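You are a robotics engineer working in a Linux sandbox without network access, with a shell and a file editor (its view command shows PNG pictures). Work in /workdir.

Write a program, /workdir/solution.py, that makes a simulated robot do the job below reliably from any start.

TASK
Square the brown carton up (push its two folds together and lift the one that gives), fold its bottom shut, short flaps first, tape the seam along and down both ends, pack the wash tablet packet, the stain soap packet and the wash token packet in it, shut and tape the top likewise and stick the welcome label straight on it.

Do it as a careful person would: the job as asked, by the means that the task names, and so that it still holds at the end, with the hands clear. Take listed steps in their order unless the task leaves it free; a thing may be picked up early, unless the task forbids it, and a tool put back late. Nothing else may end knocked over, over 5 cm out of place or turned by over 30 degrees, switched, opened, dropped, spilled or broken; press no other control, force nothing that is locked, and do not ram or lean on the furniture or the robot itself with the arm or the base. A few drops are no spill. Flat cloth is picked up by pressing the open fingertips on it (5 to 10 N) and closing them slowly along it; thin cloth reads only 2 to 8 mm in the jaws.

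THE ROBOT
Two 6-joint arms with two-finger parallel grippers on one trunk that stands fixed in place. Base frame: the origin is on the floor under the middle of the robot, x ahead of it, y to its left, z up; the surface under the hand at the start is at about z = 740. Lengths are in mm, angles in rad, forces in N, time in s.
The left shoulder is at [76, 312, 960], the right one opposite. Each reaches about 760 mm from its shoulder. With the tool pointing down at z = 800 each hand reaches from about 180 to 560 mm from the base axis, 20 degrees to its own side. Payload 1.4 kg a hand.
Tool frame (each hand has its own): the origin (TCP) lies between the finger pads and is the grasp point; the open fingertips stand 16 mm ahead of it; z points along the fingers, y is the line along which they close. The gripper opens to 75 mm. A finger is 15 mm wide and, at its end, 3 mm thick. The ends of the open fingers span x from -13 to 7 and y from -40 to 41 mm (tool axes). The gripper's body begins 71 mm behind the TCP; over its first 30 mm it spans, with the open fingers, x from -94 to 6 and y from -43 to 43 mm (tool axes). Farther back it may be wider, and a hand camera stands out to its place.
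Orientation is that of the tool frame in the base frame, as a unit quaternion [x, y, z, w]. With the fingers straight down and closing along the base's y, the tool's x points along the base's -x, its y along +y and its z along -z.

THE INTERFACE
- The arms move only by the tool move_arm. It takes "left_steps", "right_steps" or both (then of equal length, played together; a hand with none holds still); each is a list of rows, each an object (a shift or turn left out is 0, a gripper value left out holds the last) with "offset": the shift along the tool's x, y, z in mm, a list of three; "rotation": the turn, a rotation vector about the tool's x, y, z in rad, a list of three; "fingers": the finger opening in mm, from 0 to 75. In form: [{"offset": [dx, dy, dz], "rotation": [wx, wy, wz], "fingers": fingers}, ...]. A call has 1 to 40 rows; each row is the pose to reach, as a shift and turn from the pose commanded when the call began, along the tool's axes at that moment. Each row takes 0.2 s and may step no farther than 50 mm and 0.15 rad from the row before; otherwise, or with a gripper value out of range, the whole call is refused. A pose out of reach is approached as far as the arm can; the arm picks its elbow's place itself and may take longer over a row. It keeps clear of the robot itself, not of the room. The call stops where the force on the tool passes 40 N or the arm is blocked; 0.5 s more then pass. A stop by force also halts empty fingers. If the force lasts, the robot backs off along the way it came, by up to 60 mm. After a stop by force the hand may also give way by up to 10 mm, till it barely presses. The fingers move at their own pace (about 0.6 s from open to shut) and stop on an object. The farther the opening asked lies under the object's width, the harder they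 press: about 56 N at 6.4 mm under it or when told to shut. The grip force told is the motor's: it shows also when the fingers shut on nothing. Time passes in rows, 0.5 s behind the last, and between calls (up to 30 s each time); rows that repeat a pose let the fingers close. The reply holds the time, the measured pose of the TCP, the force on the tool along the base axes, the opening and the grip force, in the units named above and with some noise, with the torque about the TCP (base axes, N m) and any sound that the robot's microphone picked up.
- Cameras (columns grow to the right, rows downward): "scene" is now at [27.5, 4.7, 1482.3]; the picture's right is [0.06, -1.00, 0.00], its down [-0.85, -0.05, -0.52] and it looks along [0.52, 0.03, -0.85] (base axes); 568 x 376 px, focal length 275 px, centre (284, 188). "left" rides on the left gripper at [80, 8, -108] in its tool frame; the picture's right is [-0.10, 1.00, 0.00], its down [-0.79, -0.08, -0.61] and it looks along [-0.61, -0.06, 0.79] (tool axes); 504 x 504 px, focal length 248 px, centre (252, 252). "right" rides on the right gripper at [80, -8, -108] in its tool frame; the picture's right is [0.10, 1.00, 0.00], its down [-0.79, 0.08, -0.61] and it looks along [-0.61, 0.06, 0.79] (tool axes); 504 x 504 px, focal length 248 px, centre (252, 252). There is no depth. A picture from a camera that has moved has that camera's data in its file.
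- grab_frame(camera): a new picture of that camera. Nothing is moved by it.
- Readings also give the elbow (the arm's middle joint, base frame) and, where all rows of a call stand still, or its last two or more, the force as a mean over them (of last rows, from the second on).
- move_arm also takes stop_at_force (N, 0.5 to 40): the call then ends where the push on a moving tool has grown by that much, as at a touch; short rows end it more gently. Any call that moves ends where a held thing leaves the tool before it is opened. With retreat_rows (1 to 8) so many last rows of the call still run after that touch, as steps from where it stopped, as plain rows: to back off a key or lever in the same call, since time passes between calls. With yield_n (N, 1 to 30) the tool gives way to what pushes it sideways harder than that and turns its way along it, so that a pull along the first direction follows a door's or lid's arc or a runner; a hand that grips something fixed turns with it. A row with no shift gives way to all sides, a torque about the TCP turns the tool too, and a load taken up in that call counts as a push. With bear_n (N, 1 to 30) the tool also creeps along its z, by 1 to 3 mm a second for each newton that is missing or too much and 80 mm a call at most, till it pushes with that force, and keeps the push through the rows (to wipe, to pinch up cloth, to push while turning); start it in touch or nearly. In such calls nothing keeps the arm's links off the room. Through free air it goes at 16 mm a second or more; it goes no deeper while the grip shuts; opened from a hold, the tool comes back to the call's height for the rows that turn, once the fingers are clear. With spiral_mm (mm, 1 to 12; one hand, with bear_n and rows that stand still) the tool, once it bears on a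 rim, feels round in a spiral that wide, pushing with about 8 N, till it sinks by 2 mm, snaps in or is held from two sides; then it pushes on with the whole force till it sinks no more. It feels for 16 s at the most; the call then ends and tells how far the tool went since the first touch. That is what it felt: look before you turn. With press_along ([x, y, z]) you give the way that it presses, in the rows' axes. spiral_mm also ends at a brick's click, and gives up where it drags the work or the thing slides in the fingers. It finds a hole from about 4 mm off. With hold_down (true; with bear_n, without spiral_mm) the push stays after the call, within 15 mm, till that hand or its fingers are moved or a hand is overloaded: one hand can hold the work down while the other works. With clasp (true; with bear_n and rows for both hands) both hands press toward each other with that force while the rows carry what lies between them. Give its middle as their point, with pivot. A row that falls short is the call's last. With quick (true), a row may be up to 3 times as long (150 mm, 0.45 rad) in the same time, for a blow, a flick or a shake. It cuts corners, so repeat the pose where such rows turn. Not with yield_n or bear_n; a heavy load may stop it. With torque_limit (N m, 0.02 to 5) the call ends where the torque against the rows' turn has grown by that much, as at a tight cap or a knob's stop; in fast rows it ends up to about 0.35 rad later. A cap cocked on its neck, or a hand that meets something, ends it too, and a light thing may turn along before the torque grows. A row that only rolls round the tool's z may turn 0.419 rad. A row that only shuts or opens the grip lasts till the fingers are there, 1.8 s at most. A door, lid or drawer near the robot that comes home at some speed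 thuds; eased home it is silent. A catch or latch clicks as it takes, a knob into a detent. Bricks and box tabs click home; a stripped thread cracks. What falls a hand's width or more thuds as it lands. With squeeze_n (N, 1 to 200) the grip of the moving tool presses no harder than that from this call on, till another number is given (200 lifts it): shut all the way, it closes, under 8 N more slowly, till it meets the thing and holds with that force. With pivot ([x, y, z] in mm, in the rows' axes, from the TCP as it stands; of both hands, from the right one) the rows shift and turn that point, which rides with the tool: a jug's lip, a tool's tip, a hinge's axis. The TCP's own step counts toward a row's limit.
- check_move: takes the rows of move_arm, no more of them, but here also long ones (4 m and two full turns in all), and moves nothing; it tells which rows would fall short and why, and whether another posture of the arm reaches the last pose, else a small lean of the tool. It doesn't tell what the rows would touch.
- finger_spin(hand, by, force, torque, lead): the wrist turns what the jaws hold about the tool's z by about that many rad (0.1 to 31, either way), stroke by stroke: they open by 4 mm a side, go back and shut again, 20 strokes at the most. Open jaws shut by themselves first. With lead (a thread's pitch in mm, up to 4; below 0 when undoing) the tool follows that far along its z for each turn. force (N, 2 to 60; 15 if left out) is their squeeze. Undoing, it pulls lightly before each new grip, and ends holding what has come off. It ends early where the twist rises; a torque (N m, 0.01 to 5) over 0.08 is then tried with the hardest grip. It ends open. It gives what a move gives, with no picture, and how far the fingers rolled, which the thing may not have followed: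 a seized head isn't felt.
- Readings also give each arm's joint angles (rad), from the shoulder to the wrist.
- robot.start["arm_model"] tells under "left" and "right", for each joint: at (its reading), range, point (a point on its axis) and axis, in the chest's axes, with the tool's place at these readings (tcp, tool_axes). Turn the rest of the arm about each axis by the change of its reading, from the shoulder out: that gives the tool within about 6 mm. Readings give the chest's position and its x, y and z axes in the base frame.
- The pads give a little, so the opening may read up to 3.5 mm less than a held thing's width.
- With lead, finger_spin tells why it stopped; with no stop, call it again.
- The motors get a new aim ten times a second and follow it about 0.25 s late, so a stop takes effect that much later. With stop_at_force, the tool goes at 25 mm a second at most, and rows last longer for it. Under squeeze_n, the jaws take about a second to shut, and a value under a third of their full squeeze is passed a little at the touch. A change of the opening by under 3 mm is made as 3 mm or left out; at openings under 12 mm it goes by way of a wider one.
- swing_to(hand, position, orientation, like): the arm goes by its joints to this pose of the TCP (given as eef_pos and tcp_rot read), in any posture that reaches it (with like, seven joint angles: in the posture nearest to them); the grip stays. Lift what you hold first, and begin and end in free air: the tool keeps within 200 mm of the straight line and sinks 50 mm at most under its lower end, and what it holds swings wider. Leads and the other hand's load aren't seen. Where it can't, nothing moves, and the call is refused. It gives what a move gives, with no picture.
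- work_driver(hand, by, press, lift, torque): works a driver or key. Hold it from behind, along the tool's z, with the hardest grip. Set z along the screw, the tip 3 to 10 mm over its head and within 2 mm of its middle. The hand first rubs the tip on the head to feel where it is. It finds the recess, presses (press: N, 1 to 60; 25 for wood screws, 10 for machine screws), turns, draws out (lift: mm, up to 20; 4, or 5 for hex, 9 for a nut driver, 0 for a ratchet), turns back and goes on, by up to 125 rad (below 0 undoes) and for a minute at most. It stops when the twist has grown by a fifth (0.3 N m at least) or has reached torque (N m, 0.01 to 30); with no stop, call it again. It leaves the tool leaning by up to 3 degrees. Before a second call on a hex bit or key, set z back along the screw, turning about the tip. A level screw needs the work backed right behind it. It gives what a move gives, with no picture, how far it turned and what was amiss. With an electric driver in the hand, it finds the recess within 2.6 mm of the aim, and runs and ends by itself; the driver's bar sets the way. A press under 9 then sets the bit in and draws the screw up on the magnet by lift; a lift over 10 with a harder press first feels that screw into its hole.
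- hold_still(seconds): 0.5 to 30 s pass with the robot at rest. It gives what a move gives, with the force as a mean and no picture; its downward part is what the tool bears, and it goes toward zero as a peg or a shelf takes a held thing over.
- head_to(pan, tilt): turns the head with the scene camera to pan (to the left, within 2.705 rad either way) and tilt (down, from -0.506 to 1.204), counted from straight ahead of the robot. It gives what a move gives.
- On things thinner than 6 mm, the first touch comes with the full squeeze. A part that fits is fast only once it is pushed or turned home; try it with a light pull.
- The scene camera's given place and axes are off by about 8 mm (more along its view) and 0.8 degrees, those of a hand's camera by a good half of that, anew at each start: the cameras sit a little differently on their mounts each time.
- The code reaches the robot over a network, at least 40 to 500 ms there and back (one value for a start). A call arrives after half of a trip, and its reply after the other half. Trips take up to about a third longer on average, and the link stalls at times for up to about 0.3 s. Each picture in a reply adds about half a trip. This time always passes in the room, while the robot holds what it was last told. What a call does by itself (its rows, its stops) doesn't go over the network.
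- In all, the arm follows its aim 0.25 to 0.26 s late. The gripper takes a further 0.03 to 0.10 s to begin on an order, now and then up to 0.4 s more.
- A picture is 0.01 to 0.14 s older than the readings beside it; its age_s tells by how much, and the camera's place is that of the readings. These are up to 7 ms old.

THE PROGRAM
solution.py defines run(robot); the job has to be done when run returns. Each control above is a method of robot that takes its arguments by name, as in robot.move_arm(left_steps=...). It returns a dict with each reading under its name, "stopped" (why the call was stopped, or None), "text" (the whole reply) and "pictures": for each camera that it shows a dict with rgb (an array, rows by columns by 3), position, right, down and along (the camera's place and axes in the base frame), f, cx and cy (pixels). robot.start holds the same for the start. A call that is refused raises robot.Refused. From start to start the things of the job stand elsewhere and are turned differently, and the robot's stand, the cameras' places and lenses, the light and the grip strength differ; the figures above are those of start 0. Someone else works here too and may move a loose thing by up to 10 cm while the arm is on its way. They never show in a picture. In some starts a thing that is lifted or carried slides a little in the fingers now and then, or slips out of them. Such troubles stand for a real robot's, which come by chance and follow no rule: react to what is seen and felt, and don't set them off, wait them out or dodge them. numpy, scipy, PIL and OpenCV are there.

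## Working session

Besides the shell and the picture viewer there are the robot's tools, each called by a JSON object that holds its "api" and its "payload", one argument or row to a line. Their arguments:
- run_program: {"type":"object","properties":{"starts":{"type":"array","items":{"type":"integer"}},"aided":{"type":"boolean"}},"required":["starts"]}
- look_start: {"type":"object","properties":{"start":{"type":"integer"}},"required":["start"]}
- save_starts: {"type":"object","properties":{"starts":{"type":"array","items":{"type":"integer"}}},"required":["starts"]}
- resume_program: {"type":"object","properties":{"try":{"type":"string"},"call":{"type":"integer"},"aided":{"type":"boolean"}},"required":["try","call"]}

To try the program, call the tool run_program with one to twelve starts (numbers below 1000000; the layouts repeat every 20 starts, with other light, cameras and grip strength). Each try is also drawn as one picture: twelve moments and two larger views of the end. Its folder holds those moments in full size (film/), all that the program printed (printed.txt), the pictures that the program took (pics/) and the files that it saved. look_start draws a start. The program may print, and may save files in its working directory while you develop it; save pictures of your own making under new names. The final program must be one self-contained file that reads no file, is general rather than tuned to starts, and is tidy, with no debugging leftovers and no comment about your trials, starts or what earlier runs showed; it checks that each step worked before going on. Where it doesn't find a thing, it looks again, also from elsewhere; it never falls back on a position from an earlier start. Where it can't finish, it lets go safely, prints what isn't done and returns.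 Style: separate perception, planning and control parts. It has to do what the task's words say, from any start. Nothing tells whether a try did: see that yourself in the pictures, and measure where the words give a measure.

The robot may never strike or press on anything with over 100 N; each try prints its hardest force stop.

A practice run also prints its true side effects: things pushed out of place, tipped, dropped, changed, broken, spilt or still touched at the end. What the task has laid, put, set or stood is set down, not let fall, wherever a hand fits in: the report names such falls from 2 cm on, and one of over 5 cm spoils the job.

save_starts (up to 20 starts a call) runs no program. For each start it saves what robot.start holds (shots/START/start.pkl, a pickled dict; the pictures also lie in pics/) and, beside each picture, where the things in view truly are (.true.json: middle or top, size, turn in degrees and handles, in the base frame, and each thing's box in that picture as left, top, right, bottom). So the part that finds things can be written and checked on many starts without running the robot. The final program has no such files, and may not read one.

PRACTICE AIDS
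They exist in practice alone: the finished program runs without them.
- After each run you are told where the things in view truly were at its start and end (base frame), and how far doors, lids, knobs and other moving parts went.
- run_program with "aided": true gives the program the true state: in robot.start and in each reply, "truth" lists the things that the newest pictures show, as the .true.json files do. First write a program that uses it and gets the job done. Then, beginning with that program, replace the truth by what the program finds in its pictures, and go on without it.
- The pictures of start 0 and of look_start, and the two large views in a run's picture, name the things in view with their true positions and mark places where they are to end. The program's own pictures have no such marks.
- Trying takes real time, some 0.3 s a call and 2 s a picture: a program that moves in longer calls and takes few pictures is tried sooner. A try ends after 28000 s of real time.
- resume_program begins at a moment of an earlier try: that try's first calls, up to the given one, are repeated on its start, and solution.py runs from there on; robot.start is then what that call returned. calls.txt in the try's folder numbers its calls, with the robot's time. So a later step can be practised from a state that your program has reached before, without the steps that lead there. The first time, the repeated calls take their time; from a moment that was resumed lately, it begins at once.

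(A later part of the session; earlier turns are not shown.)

```bash
cd /workdir; cat src/h_planning.py src/i_moves.py
```

```text
# ======================================================================================================================
# Planning
# ======================================================================================================================


HOPELESS = -1.8        # moves are marked from 1 (easy) down; at this mark one is not tried


class Scene:
    """Where the table and the things are, as last seen."""

    def __init__(self):
        self.table, self.poses = None, {}
        self.unseen = [Block(shift(600, 0, 780), (800, 1400, 80)), Block(shift(800, 100, 870), (460, 700, 280))] + self.sides(-480, 460)

    @staticmethod
    def sides(right, left):
        """Nothing is known of the room beside the table, so the arms keep out of it."""
        return [Block(shift(0, y, 1000), (700, 200, 2000), "room") for y in (right - 190, left + 190)]

    def blocks(self, without=()):
        """All that the arms must keep off, but for some things or the table."""
        things = [b for thing, pose in self.poses.items() if thing not in without for b in thing.blocks(pose)]
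        return things + self.unseen + [b.grown(8) for b in ROBOT_BLOCKS] + ([] if "table" in without else [TABLE_BLOCK])

    def outlines(self, without=()):
        return [b for thing, pose in self.poses.items() if thing not in without for b in thing.outline(pose)]


def clearance(balls, blocks, other=None):
    """Least distance from each set of balls to the blocks and to the other balls."""
    least = np.full(balls.shape[:-2], 200.0)
    low, high = balls[..., :3].reshape(-1, 3).min(0) - 100, balls[..., :3].reshape(-1, 3).max(0) + 100
    for block in blocks:
        corners = block.corners()
        if (corners.max(0) > low).all() and (corners.min(0) < high).all():
            least = np.minimum(least, (block.distance(balls[..., :3]) - balls[..., 3]).min(-1))
    if other is not None:
        least = np.minimum(least, ball_gap(balls, other))
    return least


def ball_gap(a, b, enough=90.0):
    """Least distance from each set of balls in a to the balls b, as far as it is less than enough."""
    gaps = np.full(a.shape[:-1], enough + a[..., 3].max())
    for radius in np.unique(b[:, 3]):
        centres = KDTree(b[b[:, 3] == radius, :3], balanced_tree=False)
        gaps = np.minimum(gaps, centres.query(a[..., :3], distance_upper_bound=gaps.max() + radius)[0] - radius)
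    return (gaps - a[..., 3]).min(-1)


def orientations(axis, cone, step=10 * DEG, rolls=24):
    """Tool orientations whose z lies within a cone round an axis, and the angle of each from that axis."""
    base = frame(np.zeros(3), axis, EX if abs(unit(axis)[0]) < 0.9 else EY)
    found, tilts = [], []
    for tilt in np.arange(0, cone + 1e-6, step):
        for way in np.linspace(0, 2 * np.pi, max(1, int(2 * np.pi * np.sin(tilt) / step)), endpoint=False):
            found.append(base @ turn((np.cos(way), np.sin(way), 0), tilt) @ turn(EZ, np.arange(rolls) * 2 * np.pi / rolls))
            tilts += [tilt] * rolls
    return np.concatenate(found), np.array(tilts)


class Move:
    """The paths (ways x poses, in the frame of the work) by which a hand can do its part in a step, each with a cost."""

    def __init__(self, arm, paths, cost=0.0, opening=0.0, load=NOTHING, room=15.0, meanwhile=None):
        self.arm, self.paths, self.room = arm, np.reshape(paths, (-1,) + np.shape(paths)[-3:]), room
        self.meanwhile = meanwhile      # a move of the other hand, with one way, that this one has to leave room for
        self.cost = np.broadcast_to(cost, np.shape(paths)[:-3]).ravel()
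        self.hand, self.bare = arm.hand_balls(opening, load), arm.hand_balls(opening, NOTHING)
        self.stout = np.r_[self.bare[:, 3] > 0, np.zeros(len(load), bool)]      # all but fingers and load

    def within(self, T):
        """The same move, for a frame in which its own frame is T."""
        move = copy.copy(self)
        move.paths, move.meanwhile = T @ self.paths, self.meanwhile and self.meanwhile.within(T)
        return move

    def balls(self, path):
        return self.arm.balls(self.arm.joints(path), self.hand).reshape(-1, 4)

    def claimed(self, work):
        """The balls of its first way, with the margin that the robot keeps between its own arms."""
        q = self.arm.joints(work @ self.paths[0])
        return np.concatenate([self.arm.balls(q, self.hand), self.arm.balls(q, self.bare) + [0, 0, 0, 35]], 1).reshape(-1, 4)

    def clear_of(self, blocks, least=3.0):
        """Drop the ways on which the hand, but for its fingertips, meets blocks that go with the work."""
        body = self.hand[(self.hand[:, 2] < -10) & (self.hand[:, 2] > -200)]
        keep = clearance(carry_balls(self.paths, body), blocks).min(1) > least
        self.paths, self.cost = self.paths[keep], self.cost[keep]
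        return self

    def ease(self, work):
        """Postures for a place of the work (or for many), and a mark up to 1 for each way by its reach and cost."""
        q = self.arm.joints(work[..., None, None, :, :] @ self.paths)
        margin = np.where(np.abs(np.diff(q, axis=-2)).max((-1, -2), initial=0) > 1.6, -1, joint_margin(q).min(-1))
        return q, np.minimum(margin / 0.3, 1) - self.cost - 3 * (margin < 0.02)

    def best(self, work, blocks, other=None, beat=-np.inf):
        """Mark and number of the best way, with clearance taken into account; ways that can't beat a mark are skipped."""
        q, bound = self.ease(work)
        other = self.meanwhile.claimed(work) if self.meanwhile else other
        order, found = np.argsort(-bound), (-np.inf, 0)
        for i in range(0, len(order), 8):
            batch = order[i:i + 8]
            if max(found[0], beat) >= bound[batch[0]]:
                break
            found = max(found, *zip(bound[batch] + self.crowded(q[batch], blocks, other), batch))
        return found

    def crowded(self, q, blocks, other=None):
        """What some ways, given by their postures, lose for want of room."""
        balls = self.arm.balls(q, self.hand)
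        stout = np.r_[self.stout, np.ones(balls.shape[-2] - len(self.stout), bool)]
        gap = np.minimum(clearance(balls, blocks, other), (balls[..., 2] - balls[..., 3])[..., stout].min(-1) - TABLE + 4).min(1)
        return crowding(gap, self.room)

    def also_at(self, work, blocks):
        """Charge each way with how hard it is at another place of the work."""
        q, marks = self.ease(work)
        self.cost = (1 - marks - self.crowded(q, blocks)) / 2
        self.cost[self.cost > 1] = np.inf
        return self

    def path(self, work, blocks, other=None):
        mark, way = self.best(work, blocks, other, HOPELESS)
        if mark <= HOPELESS:
            raise Trouble("the %s hand has no posture for the step" % self.arm.name)
        return work @ self.paths[way]


def crowding(gap, room):
    """What a mark loses by too small a clearance."""
    return -1.5 * np.clip(1 - gap / room, 0, 3) ** 2 - 2 * (gap < 0)


def best_station(stations, cost, moves, blocks, getting_there=None):
    """Of many places for the work, the one where the hardest of some moves is easiest. Returns its mark and number.

    The likeliest places are also marked by `getting_there`.
    """
    bound = -np.asarray(cost, float) + 1
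    for move in moves:
        hopeful = np.flatnonzero(bound > HOPELESS)
        for some in np.array_split(hopeful, 1 + len(hopeful) * move.paths[..., 0, 0].size // 100000) if len(hopeful) else []:
            bound[some] = np.minimum(bound[some], move.ease(stations[some])[1].max(-1) - cost[some])
    found, tried = (HOPELESS, 0), 0
    for i in np.argsort(-bound):
        mark = bound[i]
        for move in moves:
            if mark > found[0] + 0.01:
                mark = min(mark, move.best(stations[i], blocks, None, found[0] + cost[i])[0] - cost[i])
        if getting_there and mark > found[0] + 0.01:
            mark, tried = min(mark, getting_there(stations[i]) - cost[i]), tried + 1
        found = (mark, i) if mark > found[0] + 0.01 else found
        if tried > (40 if found[0] <= HOPELESS else 12):
            break
    return found


def route(arm, start, goal, hand, blocks, other, room=22.0):
    """Postures from start to goal between which straight joint moves keep clear."""
    ends = arm.balls(np.array([start, goal]), hand)
    end_gaps = clearance(ends, blocks, other)
    least_bend = min(FOREARM_BEND + 0.55, start[2], goal[2]) - 0.01

    def free(a, b):
        q = np.linspace(a, b, int(np.abs(b - a).max() / 0.035) + 2)
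        balls = arm.balls(q, hand)
        away = np.linalg.norm(balls[:, None, :, :3] - ends[..., :3], axis=-1).max(-1)
        need = np.minimum(room, (np.minimum(end_gaps, room) - 3 + 0.12 * away).min(1))
        return (clearance(balls, blocks, other) >= need).all() and (q[:, 2] > least_bend).all()

    def shortened(way):
        kept, i = [way[0]], 0
        while i < len(way) - 1:
            i = next(j for j in range(len(way) - 1, i, -1) if j == i + 1 or free(way[i], way[j]))
            kept.append(way[i])
        return kept

    def escapes(q):
        T = arm.pose(q)
        tries = [shift(0, 0, up) @ T @ shift(0, 0, -back) for up, back in
                 ((60, 0), (0, 50), (60, 50), (130, 0), (130, 70), (220, 60), (0, 120))]
        return [e for e in arm.joints(np.array(tries)) if joint_margin(e) > 0.02 and free(q, e)]

    if free(start, goal):
        return [start, goal]
    trees = [[[q]] + [[q, e] for e in escapes(q)] for q in (start, goal)]
    for a, b in sorted(itertools.product(*trees), key=lambda ab: np.abs(np.diff(ab[0] + ab[1][::-1], axis=0)).sum()):
        if free(a[-1], b[-1]):
            return shortened(a + b[::-1])
    rng = np.random.default_rng(0)
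    for n in range(500):
        grow, meet = trees[n % 2], trees[1 - n % 2]
        aim = np.clip(start + (goal - start) * rng.random() + rng.normal(size=6) * (0.25 + n / 800) - [0, 0.15, 0.1, 0, 0, 0],
                      JOINT_LOW + 0.1, JOINT_HIGH - 0.1)
        near = min(grow, key=lambda way: np.linalg.norm(way[-1] - aim))
        aim = near[-1] + (aim - near[-1]) * min(1, 0.6 / np.linalg.norm(aim - near[-1]))
        if free(near[-1], aim):
            grow.append(near + [aim])
            far = min(meet, key=lambda way: np.linalg.norm(way[-1] - aim))
            if free(aim, far[-1]):
                way = grow[-1] + far[::-1]
                return shortened(way[::-1] if n % 2 else way)
    raise Trouble("the %s arm finds no free way" % arm.name)


def slide_route(thing, start, goal, blocks, table, room=12.0):
    """Poses along which a thing slides over the table from start to goal, bent round what is in the way."""
    half = np.linspace(0, 1, 7)
    bends = np.array([shift(dx, dy, 0) @ blend(start, goal, u) for u in (0.5, 0, 1)
                      for dx in (0, -40, 40, -90, 90) for dy in (0, -40, 40, -100, 100, -180, 180)])
    routes = np.array([np.r_[blend(start, bend, half), blend(bend, goal, half[1:])] for bend in bends])
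    gaps = clearance(carry_balls(routes, thing.balls()), blocks)
    lack = np.maximum(np.minimum(room, gaps[:, [0, -1]].min(1, keepdims=True)) - gaps, 0).max(1)
    lack += np.maximum(min(40, inside(table, place(start))) - inside(table, place(routes)), 0).max(1)
    steps, turns = gap_between(routes[:, :-1], routes[:, 1:])
    return routes[np.argmin(np.hypot(steps, 100 * turns).sum(1) + 40 * lack + np.linspace(0, 1, len(routes)))]


def rest_pose(arm):
    """Where a hand waits: beside the work and out of the scene camera's way."""
    return arm.pose(np.array([-0.35, -0.15, 1.55, 1.0, np.pi / 2, -0.1]) - arm.zero)


def watch_pose(arm):
    """Where a hand's camera sees the work from the side."""
    return arm.pose(np.array([-0.46, -0.22, 1.95, 1.3, 0.74, -1.1]) - arm.zero)


def view_axis(arm):
    """The middle of that part of a hand's picture which the fingers leave free, as a frame in the tool frame."""
    return arm.camera @ turn(EX, 22 * DEG)


def survey_postures(arm, scene, count=10):
    """Postures that differ as much as they can while the hand's camera looks at the table's middle."""
    q = np.random.default_rng(1).uniform([-0.3, -0.6, 0.9, -1.0, 0.6, -1.8], [1.3, 1.0, 2.4, 1.35, 2.55, 1.8], (6000, 6))
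    eyes = arm.pose(q) @ view_axis(arm)
    sight = np.array([500, 50 * arm.side, TABLE]) - place(eyes)
    far = np.linalg.norm(sight, axis=1)
    q = q[(np.sum(sight * eyes[:, :3, 2], 1) > 0.93 * far) & (far > 230) & (far < 480) & (-sight[:, 2] > 0.45 * far)]
    q = q[clearance(arm.balls(q), scene.blocks(), arm.other.balls()) > 65]
    picked = [q[np.linalg.norm(q - q.mean(0), axis=1).argmin()]]
    while len(picked) < count:
        picked.append(q[np.linalg.norm(q[:, None] - picked, axis=-1).min(1).argmax()])
    return sorted(picked, key=lambda posture: -posture[5] * arm.side)


# ======================================================================================================================
# Planning: the hands' paths in each step
#
# They are given in a frame of the work whose x points away from the robot and whose z points up.
# ======================================================================================================================

PACKING_DEPTH = 17.0
ACROSS = turn(EZ, np.pi / 2)        # that frame, from the frame of a carton whose seam runs from left to right
GROUND = Block(shift(0, 0, -50), (2000, 2000, 100))


def grid(*axes):
    """All combinations of some lists of numbers, as one column (ways x 1) for each list."""
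    return [column.reshape(-1, 1) for column in np.meshgrid(*[np.asarray(a, float) for a in axes], indexing="ij")]


def reaching(arm, x, y, z, lean=0.0, pitch=0.0, roll=0.0):
    """Tool poses with the fingertips at x, z and y toward the hand's own side.

    The hand leans out to that side and back toward the robot, and rolls about its fingers; angles are in degrees.
    """
    return (shift(x, arm.side * np.asarray(y), z) @ turn(EY, -np.asarray(pitch) * DEG) @ turn(EX, -arm.side * np.asarray(lean) * DEG)
            @ DOWN @ turn(EZ, arm.side * np.asarray(roll) * DEG) @ inv(TIP))


def hovering(paths, first=60.0, last=None):
    """Paths that begin, and may end, some way above."""
    ends = [shift(0, 0, last) @ paths[..., -1:, :, :]] if last else []
    return np.concatenate([shift(0, 0, first) @ paths[..., :1, :, :], paths] + ends, -3)


def packet_grips(packet, tilts, leans=(0,), alongs=(0,), depth=22.0):
    """Ways of holding a packet by its long sides, in its own frame, and their costs."""
    tilt, lean, along, flip = (column[:, 0] for column in grid(tilts, leans, alongs, [0, 180]))
    tips = shift(along, 0, packet.size[2] / 2 - depth) @ turn(EY, -tilt * DEG) @ turn(EX, lean * DEG)
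    return turn(EZ, flip * DEG) @ tips @ DOWN @ inv(TIP), np.abs(tilt - tilts[0]) / 150 + np.abs(lean) / 40


def gun_grip(slant, backward):
    """The tool in the gun's frame. Only a hand that holds the gun backward can lead it through the stroke."""
    return frame([-50, -16, -6], np.array([np.sin(slant * DEG), 0, -np.cos(slant * DEG)]), EX if backward else -EX)


def carrying_move(arm, thing, route):
    """Take a packet or the gun and carry it just above the table along a route."""
    if thing is GUN:
        slants = np.array([15, 0, 30, 45, -15])
        grips, cost = np.array([gun_grip(slant, False) for slant in slants]), np.abs(slants - 10) / 150
    else:
        grips, cost = packet_grips(thing, [0, -15, 15, -30, 30, -45, 45], [0, -10, 10])
    return Move(arm, hovering(route @ grips[:, None], 60, 60), cost, thing.opening, room=10)


def picking_move(arm, packet):
    """Take a packet from straight above, high up, so that the fingers will find room beside the others in the carton."""
    grips, cost = packet_grips(packet, [0], depth=PACKING_DEPTH)
    return Move(arm, hovering(grips[:, None], 70), cost, packet.opening, room=10)


def packing_move(arm, packet):
    """Lower a packet into the carton, whose seam runs from left to right.

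    The hand fits only in the middle, and the short flaps will sweep the ends. So the first packet is pushed to the near
    wall afterwards, the second goes beyond it with the hand leaning, and the small one goes on the second.
    """
    x, under, pitch = {TABLETS: (0, 0, 0), SOAP: (27, 0, 15), TOKENS: (22, SOAP.size[2], 9)}[packet]
    low = FLOOR + under + packet.size[2] - PACKING_DEPTH + packet.width / 2 * np.sin(pitch * DEG)
    early = grid([0, 10, 20])[0] * [1, 0.3, 0, 0]
    z = np.array([LONG_HINGE + FLAP + 32, LONG_HINGE + 10, low + 30, low])
    paths = reaching(arm, x * np.array([0.7, 0.7, 0.9, 1]), 0, z, early, pitch + early / 2, 90)
    return Move(arm, paths, early[:, 0] / 100, packet.width + 9).within(ACROSS)


def stowing_move(arm):
    """Push the first packet, with shut fingers, from the middle of the carton to its near wall."""
    above = TABLETS.size[2] + 14
    x, z, pitch = np.array([[0, above, 0], [48, above, 15], [48, 17, 15], [-14, 17, 4], [0, 22, 4]]).T
    return Move(arm, reaching(arm, x, 0, FLOOR + z, 0, pitch, 90)[None]).within(ACROSS)


def dragging_move(arm, packet, route):
    """Press on a packet that is too far to grip, near its trailing edge so that it does not tip, and draw it along a route."""
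    back = unit(place(route[0]) - place(route[-1]))
    edge = np.min((packet.size[:2] / 2 - 5) / (np.abs(back @ route[0][:3, :2]) + 1e-6))
    hands, tilts = orientations(-EZ, 70 * DEG)
    spots = shift(place(route) + np.array([edge, edge / 2])[:, None, None, None] * back + packet.size[2] / 2 * EZ)
    return Move(arm, hovering(spots @ hands[:, None] @ inv(TIP), 40, 40), tilts / 2 + [[0], [0.8]], room=8)


def flat_sliding_moves(arms, route):
    """Both hands press on the flat carton, far apart, and slide it along a route; one pair of moves for each pair of spots."""
    pairs, middle = [], inv(route[len(route) // 2])
    for spot, back in itertools.product([(150, 0), (140, 85), (140, -85), (0, 100), (70, 100), (-70, 100)], (0, 50, -50)):
        spots = np.array([spot + (0,), np.negative(spot + (0,))]) - back * middle[:3, 0] + [0, 0, 10]
        spots = spots[np.argsort(-spots @ middle[:3, 1])]
        if (np.abs(spots[:, :2]) < [165, 108]).all() and (spots[0] - spots[1]) @ middle[:3, 1] > 150:
            pitch, lean = grid([-5, 10, 25, 40], [0, 15, 30])
            pairs.append([Move(arm, hovering(shift(carry(route, spot)) @ reaching(arm, 0, 0, 0, lean, pitch), 50, 50),
                               (np.abs(pitch - 5) + lean)[:, 0] / 200 + (170 - np.linalg.norm(spots[0] - spots[1]) / 2) / 100)
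                          for arm, spot in zip(arms, spots)])
    return pairs


def squaring_angles(corner):
    """The angles (rad) between the walls through which the carton is taken; it springs back from the last to about square."""
    angles = np.array([15, 30, 45, 60, 75, 90, 103, 115, 126]) * DEG
    return np.r_[corner, angles[angles > corner + 7 * DEG]]


def squaring_moves(arms, corner=2 * DEG):
    """The hands touch the table beside the carton; then the left one bars one fold, and the right one takes the other round."""
    a, half = np.r_[corner, squaring_angles(corner)], (LONG + SHORT * np.cos(corner)) / 2
    pitch, x = grid([0, 10, 20], [0, -20])
    lean, cost = np.interp(np.r_[0, a], [45 * DEG, 105 * DEG], [40, 55]), (pitch / 100 - x / 200)[:, 0]
    apart = np.r_[16, 16, 2 + 0 * a[1:]]
    barring = half + apart, 0 * lean
    rising = LONG - half + apart + np.r_[SHORT, SHORT * np.cos(a) + 3 * np.sin(a)], np.r_[0, (SHORT + 2) * np.sin(a) - 2]
    return [Move(arm, hovering(reaching(arm, x, y, z, lean, pitch)), cost).within(ACROSS) for arm, (y, z) in zip(arms, (barring, rising))]


TIPPING = np.array([0, 0, 10, 20, 30, 45, 60, 75, 90]) * DEG


def tipped(tube, start, goal):
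    """Poses of the lying tube while it tips over its far edge and is brought to a goal."""
    reach, height = LONG_HINGE + FLAP, place(tube.middle())[2]
    rolled = shift(0, reach, 0) @ turn(EX, -TIPPING) @ shift(0, -reach, 0)
    home = np.clip(TIPPING / (45 * DEG) - 1, 0, 1)
    return blend(start, goal @ shift(0, -reach - height, 0), home) @ shift(0, 0, 4 * np.sin(np.pi * home)) @ rolled


def tipping_move(arm, tube, poses):
    """Take the near upper flap of the lying tube between the jaws and carry it through those poses.

    The hand comes down on it at a slope, and keeps that slope until the rising flap lies along its fingers.
    """
    x, tilt, roll, slope = grid([-50, -25, 0, 25, 50], np.arange(-50, 51, 10), [0, 180], [20, 30, 45])
    corner = tube.shape[0]
    flap = poses @ shift(SHORT / 2 * np.cos(corner) + x, 11 - LONG_HINGE - FLAP, 1.5 * BOARD + SHORT * np.sin(corner))
    hands = flap @ turn(EX, np.pi / 2 - np.maximum(slope * DEG - TIPPING, 0)) @ turn(EY, tilt * DEG) @ DOWN @ turn(EZ, roll * DEG)
    paths = hands @ shift(0, 0, np.r_[-55, np.full(len(TIPPING) - 1, -5)])
    paths = np.concatenate([paths, shift(0, 0, 55) @ paths[:, -1:]], 1)
    return Move(arm, paths, (np.abs(x) / 200 + 0.5 * (1 - np.cos(tilt * DEG)) + (slope - 20) / 80)[:, 0], 44)


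def clasp_moves(arms, carton, start, goal, spin):
    """Hold the carton between both hands, by the walls that face left and right, and take it from start to goal.

    On the way it spins about the line between the hands, its near side going up; they hold it on the side that is to
    end on top, so that its weight helps. Also returns its balls on the way.
    """
    quarter = turn(EZ, -np.round(yaw_of(start if spin else blend(start, goal, 0.5)) / (np.pi / 2)) * np.pi / 2)
    half = (LONG if abs(quarter[0, 1]) > 0.5 else SHORT) / 2 + BOARD
    off_centre = carry(turn(EY, -spin), 26 * EZ) * (spin != 0)
    u = np.r_[0, np.linspace(0, 1, 3 + int(abs(spin) / 0.4)), 1]
    balls = carry_balls(turn(EY, spin * u) @ shift(-place(carton.middle()) - off_centre) @ inv(quarter), carton.balls())
    lift = -balls[..., 2].min(1)
    lift[1:-1] = np.minimum(lift[1:-1] + 55, lift.max() + 24) if spin else lift[1:-1] + 6
    axes = blend(start, goal, u) @ quarter @ shift(off_centre[0] * (1 - u), 0, lift)
    order = np.r_[0, 0, np.arange(len(u)), -1, -1]
    apart, above = np.r_[36, 26, 0 * u, 26, 36], np.r_[45, np.zeros(len(u) + 2), 45]
    moves = []
    for arm in arms:
        tilts = [11, 5, 17] if spin else [50, 35, 65]
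        first, tilt, toward = grid(np.arange(-180, 180, 15) if spin else [-30, 0, 30], tilts, [-30, 0, 30, 60, 90] if spin else [0, 15, 30])
        slant = turn(EY, -toward * DEG) @ turn(EX, arm.side * tilt * DEG) @ turn(EY, toward * DEG)
        hands = slant @ turn(EY, first * DEG + spin * u[order]) @ turn(EX, -arm.side * np.pi / 2) @ DOWN @ inv(TIP)
        paths = axes[order] @ shift(0, arm.side * (half + apart), above) @ hands
        moves.append(Move(arm, paths, np.abs(tilt[:, 0] - tilts[0]) / 60, room=10))
    return moves, np.concatenate([carry_balls(T, b) for T, b in zip(axes, balls)])


def truing_moves(arms, route, corners):
    """Each hand holds an upright short flap by its edge; along a route they turn the end walls through some angles."""
    tilt, = grid(np.arange(-40, 41, 10))
    grips = turn(EZ, np.pi / 2 - corners) @ turn(EY, tilt * DEG) @ DOWN
    edges = [route @ ACROSS @ shift(0, arm.side * (LONG + BOARD) / 2, ON_FLAPS + SHORT_HINGE + FLAP - 10) for arm in arms]
    return [Move(arm, hovering(edge @ grips, 55, 55), 0.5 * (1 - np.cos(tilt[:, 0] * DEG)), 40) for arm, edge in zip(arms, edges)]


def short_flap_moves(arms):
    """One open finger of each hand pushes a short flap in and down; then the jaws can press it against its wall."""
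    inset, z = np.array([[-55, 75], [-50, 56], [-22, 54], [0, 46], [13, 26], [18, 0], [18, -28]]).T
    pitch, = grid([0, 6])
    return [Move(arm, reaching(arm, -42 + pitch / 2, LONG / 2 - inset, SHORT_HINGE + z, 0, pitch), pitch[:, 0] / 20, 60).within(ACROSS)
            for arm in arms]


def flap_carrying_move(arm, carton, route):
    """Hold an upright long flap by its edge and take the carton along a route."""
    side, x, tilt, roll = (column[:, 0] for column in grid([-1, 1], [0, -30, 30], np.arange(-50, 51, 10), [0, 180]))
    grips = shift(x, side * (SHORT + BOARD) / 2, LONG_HINGE + FLAP - 10) @ turn(EY, tilt * DEG) @ DOWN @ turn(EZ, roll * DEG)
    paths = hovering(route @ carton.middle() @ grips[:, None], 55, 55)
    return Move(arm, paths, 0.5 * (1 - np.cos(tilt * DEG)) + np.abs(x) / 300, 40)


def long_flap_moves(arm):
    """With the seam pointing away from the robot: one hand bends its long flap deep in, the other backs the far wall."""
    y, z, lean = np.array([[60, 55, 5], [16, 50, 5], [-25, 44, 10], [-44, 25, 15], [-51, 0, 20]]).T
    half = (SHORT + BOARD) / 2
    pitch, more = grid([5, 15, 25], [0, 8])
    push = Move(arm, reaching(arm, 0, half + y, LONG_HINGE + z, lean + more, pitch, 90), (np.abs(pitch - 15) + more)[:, 0] / 100)
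    pitch, lean = grid([0, 10, 20, 30], [50, 40])
    back = reaching(arm.other, 0, half + 3 + np.array([28, 0]), LONG_HINGE - 12, lean, pitch)
    return [push, Move(arm.other, back, (np.abs(pitch - 10) + 50 - lean)[:, 0] / 100)]


# The lane of the tape has its origin on the middle of the seam and its x along the stroke, toward the robot.
LANE = shift(0, 0, LONG_HINGE + 2) @ turn(EZ, np.pi)
END = LONG / 2 + BOARD + ROLLER_RADIUS      # the roller's middle when it lies on an end wall
START_DEPTH, CUT_DEPTH = 33.0, 42.0         # how far down the ends the roller goes; the tape reaches a little farther
STROKE = np.array([[-END - 25, 22, 92], [-END, -START_DEPTH, 95], [-END, 0, 90], [-110, 12, 80], [-50, 12, 62], [50, 12, 46], [112, 12, 40],
                   [END + 9, -16, 38], [END, -CUT_DEPTH, 38], [END, -CUT_DEPTH, 54], [END + 30, -38, 54]])    # along, up, slope of the handle


def wielding_move(arm):
    """Take the gun in the grip for taping."""
    return Move(arm, hovering(gun_grip(0, True)[None, None], 70), 0.0, GUN.opening, room=10)


def gun_in_lane(along, up, slope):
    """The gun with its roller at a place of the lane and its handle rising ahead at a slope (degrees)."""
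    upright = frame(np.zeros(3), EY, -EX)
    return shift(along, 0, up) @ turn(EY, -np.asarray(slope) * DEG) @ upright @ shift(-ROLLER)


def on_top(along):
    """The gun's place in the lane when its roller is so far along the top."""
    return along, ROLLER_RADIUS, np.interp(along, *STROKE[3:7, [0, 2]].T)


def taping_moves(arms):
    """The right hand's stroke, and the left hand's holds meanwhile: astride the seam, beside it and behind the gun."""
    top, (left, right), grip = LANE[2, 3], arms, gun_grip(0, True)
    stroke, over_top, down_end = (Move(right, LANE @ gun_in_lane(*np.transpose(places))[None] @ grip, 0.0, 22, carry_balls(inv(grip), GUN.hull()))
                                  for places in (STROKE, [on_top(along) for along in range(-90, 111, 40)], STROKE[-5:]))
    pitch, = grid([18, 12, 25])
    astride = Move(left, reaching(left, -50, 0, top + np.array([75, 0]), 0, pitch), np.abs(pitch[:, 0] - 18) / 100, 60)
    pitch, lean = grid([0, 15, 30], [40, 50])
    beside = Move(left, reaching(left, 0, 60, top + np.array([40, 0]), lean, pitch), (np.abs(pitch - 15) + lean - 40)[:, 0] / 200,
                  meanwhile=over_top)
    x, y, pitch, lean, roll = grid([0, 30], [8, 30], [0, 15, 30], [0, 15, 30], [-90, -45, 0, 45, 90])
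    behind = Move(left, reaching(left, x, y, top + np.array([40, 0]), lean, pitch, roll), (y / 2 + pitch + lean + np.abs(roll) / 5)[:, 0] / 150,
                  room=25, meanwhile=down_end)
    return [stroke, astride, beside, behind]


BITE, DROOP = 16.0, 14.0        # how much of the label goes between the fingers, and by how many degrees the rest hangs down
ROLLS = (90, -90)


def label_pinch(y, z, slope, roll):
    """The tool in the label's frame: it points along the label, down at a slope (degrees), with one finger over the other."""
    return shift(0, y, z) @ ACROSS @ turn(EY, (slope - 90) * DEG) @ DOWN @ turn(EZ, roll * DEG) @ inv(TIP)


def peeling_move(arm, roll):
    """Pinch the end of the label that hangs over its feeder, and draw the label off."""
    slope, = grid(np.arange(15, 56, 5))
    pinch = label_pinch(BITE - LABEL.size[1] / 2, -0.3 * BITE * np.tan(slope * DEG), slope, roll)
    paths = np.concatenate([pinch @ shift(0, 0, -45), pinch, shift(0, [-5, -20], [50, 140]) @ pinch], 1)
    return Move(arm, paths, (slope[:, 0] - 15) / 80, 34, room=8)


# Where the label may go, in the carton's own frame: along the seam, on one half of the top.
LABEL_SPOTS = np.array([turn(EZ, end) @ shift(0, side * 33, LONG_HINGE + 2) @ inv(ACROSS) for end in (0, np.pi) for side in (1, -1)])


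def laying_move(arm, roll):
    """Set the label's free end down and swing the hand round that end until all of it lies; then draw the finger from under it."""
    slope, = grid([33, 40, 48])
    free, angle = LABEL.size[1] - BITE, ((slope + DROOP) * np.array([1, 1, 0.75, 0.5, 0.25, 0, 0, 0])) * DEG
    y, z = LABEL.size[1] / 2 - free * np.cos(angle) - [0, 0, 0, 1, 2, 3, 30, 45], free * np.sin(angle) + [30, 2, 2, 3, 4, 5, 16, 60]
    return Move(arm, label_pinch(y, z, slope, roll), (slope[:, 0] - 33) / 60, 12, room=2)


def dabbing_move(arm, spots):
    """Press shut fingers on some spots of the label."""
    hands, tilts = orientations(-EZ, 40 * DEG, rolls=12)
    return Move(arm, hovering(shift(np.array(spots, float)) @ hands[:, None] @ inv(TIP), 45, 45), tilts / 2, room=10)


def crosswise_moves(arms, stance):
    """All that is done while the seam runs from left to right."""
    return short_flap_moves(arms) + [packing_move(arms[0], packet) for packet in PACKETS if stance == "on bottom"]


def closing_moves(arms):
    return taping_moves(arms) + long_flap_moves(arms[0]) + long_flap_moves(arms[1])
```

```bash
cd /workdir; cat src/j_stations.py src/m_control.py src/n_stroke.py
```

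```text
class Stations:
    """The places on the table where the steps are best done, chosen by reach and by the room between the other things."""

    def __init__(self, scene, arms, carton):
        self.table, self.arms = scene.table, arms
        self.fixed = scene.blocks(PACKETS + [carton, "table"])
        self.taken = []                 # balls of the carton and the hands in the planned steps
        self.lengthwise, self.crosswise = {}, {}
        for stance in ("on flaps", "on bottom"):
            box = Carton(stance, 90)
            moves = closing_moves(arms)
            self.lengthwise[stance] = self.choose(box, np.arange(-45, -4, 5), [m.within(box.middle()) for m in moves], flat_pose(390, 30, 0, -0.3))
            moves = crosswise_moves(arms, stance)
            self.crosswise[stance] = self.choose(box, [-90, -80, -100], [m.within(box.middle()) for m in moves],
                                                 moved_to(inv(ACROSS), place(self.lengthwise[stance])))
        beside = moved_to(inv(ACROSS), place(self.crosswise["on flaps"]) - (SHORT / 2) * EY)
        tube, shut = Carton("lying", 76), Carton("on flaps", 90, 90)
        tipping = tipped(tube, shift(-55, 0, 0), shift(-55, 0, 0))
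        self.flat = self.choose(carton, [-90, -80, -100, -70, -110], squaring_moves(arms) + [tipping_move(arms[0], tube, tipping)],
                                beside, overhang=35)
        self.taken += [carry_balls(self.flat @ pose, tube.balls()) for pose in tipping]
        moves, swept = clasp_moves(arms, shut, HERE, HERE, np.pi)
        self.flipping = self.choose(shut, [0, -10, 10], moves, moved_to(HERE, place(self.lengthwise["on flaps"])))
        self.taken.append(carry_balls(self.flipping, swept))
        route = slide_route(carton, scene.poses[carton], self.flat, self.fixed, self.table)
        taken = np.concatenate(self.taken + [carry_balls(route, carton.balls()).reshape(-1, 4)])
        taken = taken[taken[:, 2] - taken[:, 3] < TABLE + 90]
        self.taken = taken[np.unique(taken // 8, axis=0, return_index=True)[1]]

    def choose(self, thing, yaws, moves, near, overhang=8):
        mark, spot = carton_spot(thing, yaws, moves, near, self.table, self.fixed, overhang=overhang)
        if mark <= HOPELESS:
            raise Trouble("there is no place on the table for one of the steps")
        self.taken += [carry_balls(spot, bounds(thing).balls(40))] + [move.balls(move.path(spot, self.fixed)) for move in moves]
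        return spot


def bounds(thing):
    centres = thing.balls()[:, :3]
    return Block(shift((centres.min(0) + centres.max(0)) / 2), np.ptp(centres, axis=0))


def carton_spot(carton, yaws, moves, near, table, blocks, taken=None, overhang=8):
    """Mark and pose of the best place for doing some moves on the carton, not far from another place."""
    x, y, yaw = (column[:, 0] for column in grid(np.arange(290, 500, 12), np.arange(-120, 200, 15), yaws))
    spots, hull = flat_pose(x, y, carton.level, yaw * DEG), bounds(carton)
    spots = spots[inside(table, carry(spots, hull.corners())).min(1) > -overhang]
    cost = (-crowding(clearance(carry_balls(spots, hull.balls(40)), blocks, taken), 30) + np.abs(wrap(yaw_of(spots) - yaw_of(near), np.pi)) / 3
            + np.linalg.norm((place(spots) - place(near))[:, :2], axis=1) / 800)
    mark, best = best_station(spots, cost, moves, blocks)
    return mark, spots[best]


def labelling_spot(arm, carton, scene):
    """Where the shut carton is to stand for its label, clear of the hand at the feeder, and the roll of that hand."""
    label, plans = scene.poses[LABEL], [(HOPELESS, 0, None)]
    for roll in ROLLS:
        peeling, laying = peeling_move(arm, roll), laying_move(arm, roll)
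        mark, way = peeling.best(label, scene.blocks([LABEL, carton, "table"]), None, HOPELESS)
        anywhere = Move(arm, carton.middle() @ LABEL_SPOTS[:, None, None] @ laying.paths, laying.cost, 12, room=laying.room)
        ease, spot = carton_spot(carton, np.arange(-105, 61, 15), [anywhere], scene.poses[carton], scene.table,
                                 scene.blocks([carton, "table"]), peeling.balls(label @ peeling.paths[way]))
        plans.append((min(mark, ease), roll, spot))
    _, roll, spot = max(plans, key=lambda plan: plan[0])
    if spot is None:
        raise Trouble("there is no place for labelling the carton")
    return spot, roll


def regrip_spot(arm, scene, taken, getting_there):
    """Where to lay the gun, turned round, so that the hand can take it in the grip for taping."""
    now = scene.poses[GUN]
    x, y, yaw = (column[:, 0] for column in grid(np.arange(220, 520, 25), np.arange(-600, -200, 25), np.arange(-165, 166, 15)))
    spots = flat_pose(x, y, GUN.level, yaw_of(now) + yaw * DEG)
    spots = spots[(inside(scene.table, carry(spots, GUN.hull()[:, :3])).min(1) > 15) & (wielding_move(arm).ease(spots)[1][:, 0] > 0)]
    others = scene.blocks([GUN, "table"] + [thing for thing in scene.poses if isinstance(thing, Carton)])
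    midway = blend(now, spots[:, None], [0.25, 0.5, 0.75])
    gaps = np.minimum(clearance(carry_balls(spots, GUN.hull()), others, taken), 10 + clearance(carry_balls(midway, GUN.hull()), others).min(1))
    distance, angle = gap_between(now, spots)
    moves = [wielding_move(arm), carrying_move(arm, GUN, HERE[None]).also_at(now, others)]
    mark, best = best_station(spots, -crowding(gaps, 35) + distance / 700 + angle / 8, moves, others, getting_there)
    if mark <= HOPELESS:
        raise Trouble("there is no place to turn the tape gun round")
    return spots[best]


def parking_spot(arm, packet, scene, stations, getting_there):
    """The nearest place where a packet is out of the way and easy to take from above; None if it cannot be carried to any."""
    now = scene.poses[packet]
    x, y, yaw = (column[:, 0] for column in grid(np.arange(200, 560, 20), np.arange(140, 600, 20), np.arange(-75, 91, 15)))
    spots = flat_pose(x, y, packet.level, yaw_of(now) + yaw * DEG)
    spots = np.r_[now[None], spots[inside(scene.table, place(spots)) > 65]]
    hull, others = Block(np.eye(4), packet.size).balls(50), scene.blocks([packet, "table"])
    gaps = clearance(carry_balls(spots, hull), others, stations.taken)
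    distance, angle = gap_between(now, spots)
    cost = -crowding(gaps, 35) + 0.45 * (distance > 0) + distance / 700 + angle / 5
    moves = [picking_move(arm, packet), carrying_move(arm, packet, HERE[None]).also_at(now, others)]
    carton = bounds(Carton("on bottom", 90)).grown(15).carried(stations.crosswise["on bottom"])
    mark, best = best_station(spots, cost, moves, others + [carton], getting_there)
    return spots[best] if mark > HOPELESS else None


def dragging_route(arm, packet, scene):
    """The straight way along which a packet that cannot be gripped is best drawn to where it can."""
    now, others = scene.poses[packet], scene.blocks([packet, "table"])
    dx, dy = (column[:, 0] for column in grid(np.arange(-150, 61, 15), np.arange(-150, 151, 15)))
    spots = (shift(dx, dy, 0) @ now)[np.hypot(dx, dy) > 30]
    spots = spots[inside(scene.table, place(spots)) > 50]
    routes = np.array([blend(now, spot, np.linspace(0, 1, 7)) for spot in spots])
    gaps = clearance(carry_balls(routes[:, 2:], Block(np.eye(4), packet.size).balls(30)), others).min(1)
    tipping = np.abs(unit(place(spots) - place(now)) @ now[:3, 1]) * packet.size[2] / packet.size[1]
    cost = gap_between(now, spots)[0] / 300 + np.maximum(tipping - 0.6, 0) - crowding(gaps, 12)
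    mark, best = best_station(spots, cost, [carrying_move(arm, packet, HERE[None])], others)
    if mark <= HOPELESS:
        raise Trouble("the %s cannot be got at" % packet.name)
    return routes[best]


# ======================================================================================================================
# Control
# ======================================================================================================================


def in_rows(paths, step, spin):
    """Cut paths of equal length into rows no longer than a step and a spin."""
    gaps = [gap_between(path[:-1], path[1:]) for path in paths.values()]
    time = np.r_[0, np.cumsum(np.max([np.maximum(d / step, a / spin) for d, a in gaps], 0) + 1e-6)]
    long = np.flatnonzero(np.diff(time) > 1)
    corners = np.unique(np.r_[0, long, long + 1, len(time) - 1])
    ticks = np.concatenate([np.linspace(time[a], time[b], int(np.ceil(time[b] - time[a])) + 1)[1:]
                            for a, b in zip(corners, corners[1:])])
    at = np.interp(ticks, time, np.arange(len(time)))
    leg = np.minimum(at.astype(int), len(time) - 2)
    return {arm: blend(path[leg], path[leg + 1], at - leg) for arm, path in paths.items()}


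class Control:
    """Moves the two arms and takes pictures. Poses are true ones; the robot is told them in its own terms."""

    def __init__(self, robot, scene):
        self.robot, self.scene = robot, scene
        self.left, self.right = self.arms = Arm("left"), Arm("right")
        self.left.other, self.right.other = self.right, self.left
        self.nominal = {arm: Arm(arm.name) for arm in self.arms}    # the arms as the robot believes them to be
        self.scene_camera = None                                    # its true pose, once that is known
        self.unsure = set(self.arms)                                # arms whose command is known only roughly
        self.halted, self.sounds = None, []
        self.note(robot.start)
        self.told = {arm: self.read_joints(arm) for arm in self.arms}       # the postures last commanded
        for arm, nominal in self.nominal.items():
            arm.camera = nominal.camera = inv(nominal.pose(self.told[arm])) @ told_pose(robot.start["pictures"][arm.name])

    def note(self, reply):
        self.reply = reply
        self.sounds += [str(value) for key, value in reply.items() if "heard" in key or "sound" in key]
        for arm in self.arms:
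            arm.q, arm.width = self.read_joints(arm), reply[arm.name + "_width"]

    def read_joints(self, arm):
        T = shift(self.reply[arm.name + "_eef_pos"])
        T[:3, :3] = Rotation.from_quat(self.reply[arm.name + "_tcp_rot"]).as_matrix()
        return self.nominal[arm].joints(T)

    def meant(self, arm):
        """The posture that the last command should give in free air."""
        return self.told[arm] - arm.sag(self.told[arm])

    def aim(self, arm):
        return arm.pose(self.meant(arm))

    def view(self, arm=None):
        """A new picture of a hand's camera, or of the scene camera."""
        name = arm.name if arm else "scene"
        picture = self.robot.grab_frame(camera=name)["pictures"][name]
        pose = told_pose(picture) if self.scene_camera is None else self.scene_camera
        if arm:
            arm.q = self.nominal[arm].joints(told_pose(picture) @ inv(self.nominal[arm].camera))
            pose = arm.pose() @ arm.camera
        return View(picture, pose, np.concatenate([a.hiding() for a in self.arms]))

    def play(self, rows, fingers=None, **options):
        """Send rows of poses ({arm: poses}, of equal length). Returns how many were done before any halt.

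        `fingers` gives for an arm an opening, or a first and a last one.
        """
        postures = {arm: arm.joints(poses) for arm, poses in rows.items()}
        postures = {arm: within_limits(q + arm.sag(q)) for arm, q in postures.items()}
        count = len(next(iter(rows.values())))
        for first in range(0, count, 40):
            steps = {}
            for arm, q in postures.items():
                relative = inv(self.nominal[arm].pose(self.told[arm])) @ self.nominal[arm].pose(q[first:first + 40])
                steps[arm.name + "_steps"] = [dict(offset=p.tolist(), rotation=w.tolist())
                                              for p, w in zip(place(relative), rotvec(relative))]
                if fingers and arm in fingers:
                    ramp = np.linspace(*np.broadcast_to(fingers[arm], 2), count + 1)[1 + first:]
                    for row, opening in zip(steps[arm.name + "_steps"], ramp):
                        row["fingers"] = float(opening)
            strain = {arm: self.told[arm] - arm.q for arm in rows}
            try:
                self.note(self.robot.move_arm(**steps, **options))
            except self.robot.Refused as refusal:
                raise Trouble("a move was refused: %s" % refusal) from None
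            self.halted = self.reply["stopped"] or next(("%s: %s" % item for item in self.reply.items() if "out of reach" in item[0]), None)
            if self.reply["stopped"]:
                self.told.update({arm: arm.q for arm in rows})
            elif self.halted:
                self.told.update({arm: arm.q + strain[arm] for arm in rows})
                self.unsure |= set(rows)
            if self.halted:
                return first + int(re.findall(r"row (\d+)", self.halted + " row 1")[0]) - 1
            self.told.update({arm: q[first:first + 40][-1] for arm, q in postures.items()})
        return count

    def follow(self, paths, step=20.0, spin=0.1, fingers=None, **options):
        """Go straight from pose to pose ({arm: pose or poses}), the hands in step with each other."""
        for _ in range(8):
            rows = in_rows({arm: np.r_[self.aim(arm)[None], np.reshape(path, (-1, 4, 4))] for arm, path in paths.items()}, step, spin)
            done = self.play(rows, fingers, **options)
            if not self.halted or "stop_at_force" in options:
                return
            if "left the tool" not in self.halted or any(arm.holding for arm in paths):
                break
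            paths = {arm: poses[done:] for arm, poses in rows.items()}      # empty fingers that brush card can seem to lose it
            fingers = fingers and {arm: np.ravel(opening)[-1] for arm, opening in fingers.items()}
        raise Trouble("a move ended early: " + self.halted)

    def grip(self, arms, opening, **options):
        self.play({arm: self.aim(arm)[None] for arm in arms}, dict.fromkeys(arms, opening), **options)

    def lift(self, arms, by=50.0):
        """Stop pressing and go straight up."""
        self.follow({arm: shift(0, 0, np.array([6, by])) @ arm.pose() for arm in arms}, 12)

    def ease_off(self, arm, fingers=None):
        """Stop pressing and draw a hand back a little, as far as that can be done."""
        back = shift(0, 0, 20) @ arm.pose() @ shift(0, 0, -25)
        self.play(in_rows({arm: np.array([self.aim(arm), arm.pose()])}, 10, 0.1), fingers)
        self.play(in_rows({arm: np.array([self.aim(arm), back])}, 10, 0.1))

    def restate(self, arm):
        """Tell a hand in free air its pose outright, if a call that fell short has left its command in doubt."""
        if arm in self.unsure:
            q = within_limits(self.told[arm], 0.05)
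            self.told[arm], T = q, self.nominal[arm].pose(q)
            with contextlib.suppress(self.robot.Refused):
                self.note(self.robot.swing_to(hand=arm.name, position=place(T).tolist(), like=np.insert(q, 2, 0).tolist(),
                                              orientation=Rotation.from_matrix(T[:3, :3]).as_quat().tolist()))
                self.unsure.discard(arm)

    def travel(self, arm, goal, opening=None, without=(), step=40.0):
        """Bring a hand to a pose through free air, round whatever is in the way."""
        q = arm.joints(goal)
        if joint_margin(q) < -0.02:
            raise Trouble("a place is out of the %s hand's reach" % arm.name)
        hand = arm.hand_balls() if opening is None else np.r_[arm.hand_balls(max(opening, arm.width)), finger_balls(min(opening, arm.width))]
        for room in (22, 35, 50):
            self.restate(arm)
            way = route(arm, arm.q, q, hand, self.scene.blocks(without), arm.other.hiding(), room)
            postures = [np.linspace(a, b, int(np.abs(b - a).max() / 0.05) + 2)[1:] for a, b in zip(way, way[1:])]
            try:
                return self.follow({arm: arm.pose(np.concatenate(postures))}, step, 0.13 * step / 40, None if opening is None else {arm: opening})
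            except Trouble:
                if room == 50 or "out of reach" not in (self.halted or ""):
                    raise

    def corrected(self, arm, goal, gain=1.0):
        """The command that should bring a hand to a pose under the load that it bears now."""
        return arm.pose(within_limits(self.meant(arm) + gain * (arm.joints(goal) - arm.q)))

    def settle(self, goals, within=1.5):
        """Take up the sag and friction of the joints, so that the hands reach the given poses."""
        for _ in range(3):
            if all(np.linalg.norm(place(T @ TIP) - arm.tip()) < within for arm, T in goals.items()):
                break
            self.follow({arm: self.corrected(arm, T) for arm, T in goals.items()})


class Contact:
    """Leads a tool point from pose to pose while it bears on something, and learns what the stiffness model misses."""

    def __init__(self, arm, point=place(TIP)):
        self.arm, self.point = arm, point
        self.trim, self.goal, self.normal = np.zeros(6), None, None

    def at(self):
        return carry(self.arm.pose(), self.point)

    def command(self, goal, force=np.zeros(3)):
        arm, q = self.arm, self.arm.joints(goal)
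        self.goal, self.normal = goal, unit(force + 1e-9) * np.any(force)
        return arm.pose(q + arm.strain(q, force, self.point) + self.trim)

    def learn(self, gain=0.6):
        """Trim the next commands by what the last one has missed, except in the direction of the force."""
        along = self.normal * ((self.at() - carry(self.goal, self.point)) @ self.normal)
        self.trim = np.clip(self.trim + gain * (self.arm.joints(shift(along) @ self.goal) - self.arm.q), -0.12, 0.12)


ROLLING_FORCE, HOLDING_FORCE = 6.0, 20.0        # tape sticks from about 4 N on; the carton must not slide under that


class Stroke:
    """Leads the tape gun's roller round the carton. The roller's touches correct the lane, and the tape's sounds are counted."""

    def __init__(self, control, lane):
        self.control, self.arm, self.lane = control, control.right, lane
        self.roller = Contact(self.arm, carry(inv(self.arm.grip), ROLLER))
        self.first_sound = len(control.sounds)

    def pose(self, along, up, slope):
        return self.lane @ gun_in_lane(along, up, slope) @ self.arm.grip

    def at(self):
        return carry(inv(self.lane), self.roller.at())

    def heard(self, sound):
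        return " ".join(self.control.sounds[self.first_sound:]).count(sound)

    def roll(self, along, up, slope, push=(0, 0), feel=10.0, gain=0.6):
        """Lead the roller to a place; where it pushes, it keeps to the surface that it has met."""
        goal, force = np.array([along, 0.0, up]), np.array([push[0], 0.0, push[1]])
        normal = unit(force + 1e-9) * np.any(force)
        goal += normal * np.clip((self.at() - goal) @ normal, -feel, feel)
        self.control.follow({self.arm: self.roller.command(self.pose(goal[0], goal[2], slope), self.lane[:3, :3] @ force)}, 6)
        self.roller.learn(gain)
        if (self.at() - [along, 0, up]) @ normal > 22:
            raise Trouble("the carton gave way under the tape gun")

    def stick(self, along, up, slope, way):
        """Press the roller on an end wall until the tape is heard to stick. Returns the push to go on with."""
        before = self.heard("rip")
        self.roll(along, up, slope, (2.5 * way, 0), feel=0)
        for force in (4, 5, 6, 7):
            self.roll(along, up, slope, (force * way, 0))
            if self.heard("rip") > before:
                break
        return max(ROLLING_FORCE, force + 0.5) * way, 0

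    def up_far_end(self):
        for _ in range(2):
            self.roll(-END - 20, -START_DEPTH, 95)
        push = self.stick(-END, -START_DEPTH, 95, 1)
        self.lane = self.lane @ shift(np.clip(self.at()[0] + END - 1, -15, 15), 0, 0)
        for up, slope in ((-22, 94), (-13, 92), (-5, 91)):
            self.roll(-END, up, slope, push)
        self.roll(-END, -2, 90)
        for _ in range(3):
            self.roll(-END + 2, 17, 90)
            if self.at()[2] > 13:
                break
        for _ in range(4):
            self.roll(-102, 15, 82, (0, -1), feel=0, gain=0.8)
            if self.at()[0] > -107:
                break
        self.roll(-101, 12, 80, (0, -ROLLING_FORCE))

    def down_near_end(self):
        self.lane = self.lane @ shift(0, 0, np.clip(self.at()[2] + 1 - ROLLER_RADIUS, -10, 10))
        self.roll(END - 12, 13, 40, gain=0.3)
        self.roll(END + 4, 6, 39, gain=0.5)
        for _ in range(4):
            self.roll(END + 7, -14, 38, gain=0.7)
            if self.at()[2] < -9:
                break
        push = self.stick(END, -13, 38, -1)
        for up in (-23, -33, -CUT_DEPTH, -CUT_DEPTH):
            self.roll(END, up, 38, push)

    def cut(self):
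        """Tip the gun against the near end until its blade is heard to cut, and take it away."""
        before = self.heard("snap")
        for slope in range(44, 75, 6):
            self.roll(END, -CUT_DEPTH, slope, (-ROLLING_FORCE, 0))
            if self.heard("snap") > before:
                break
        self.roll(END + 30, -38, 55)
```

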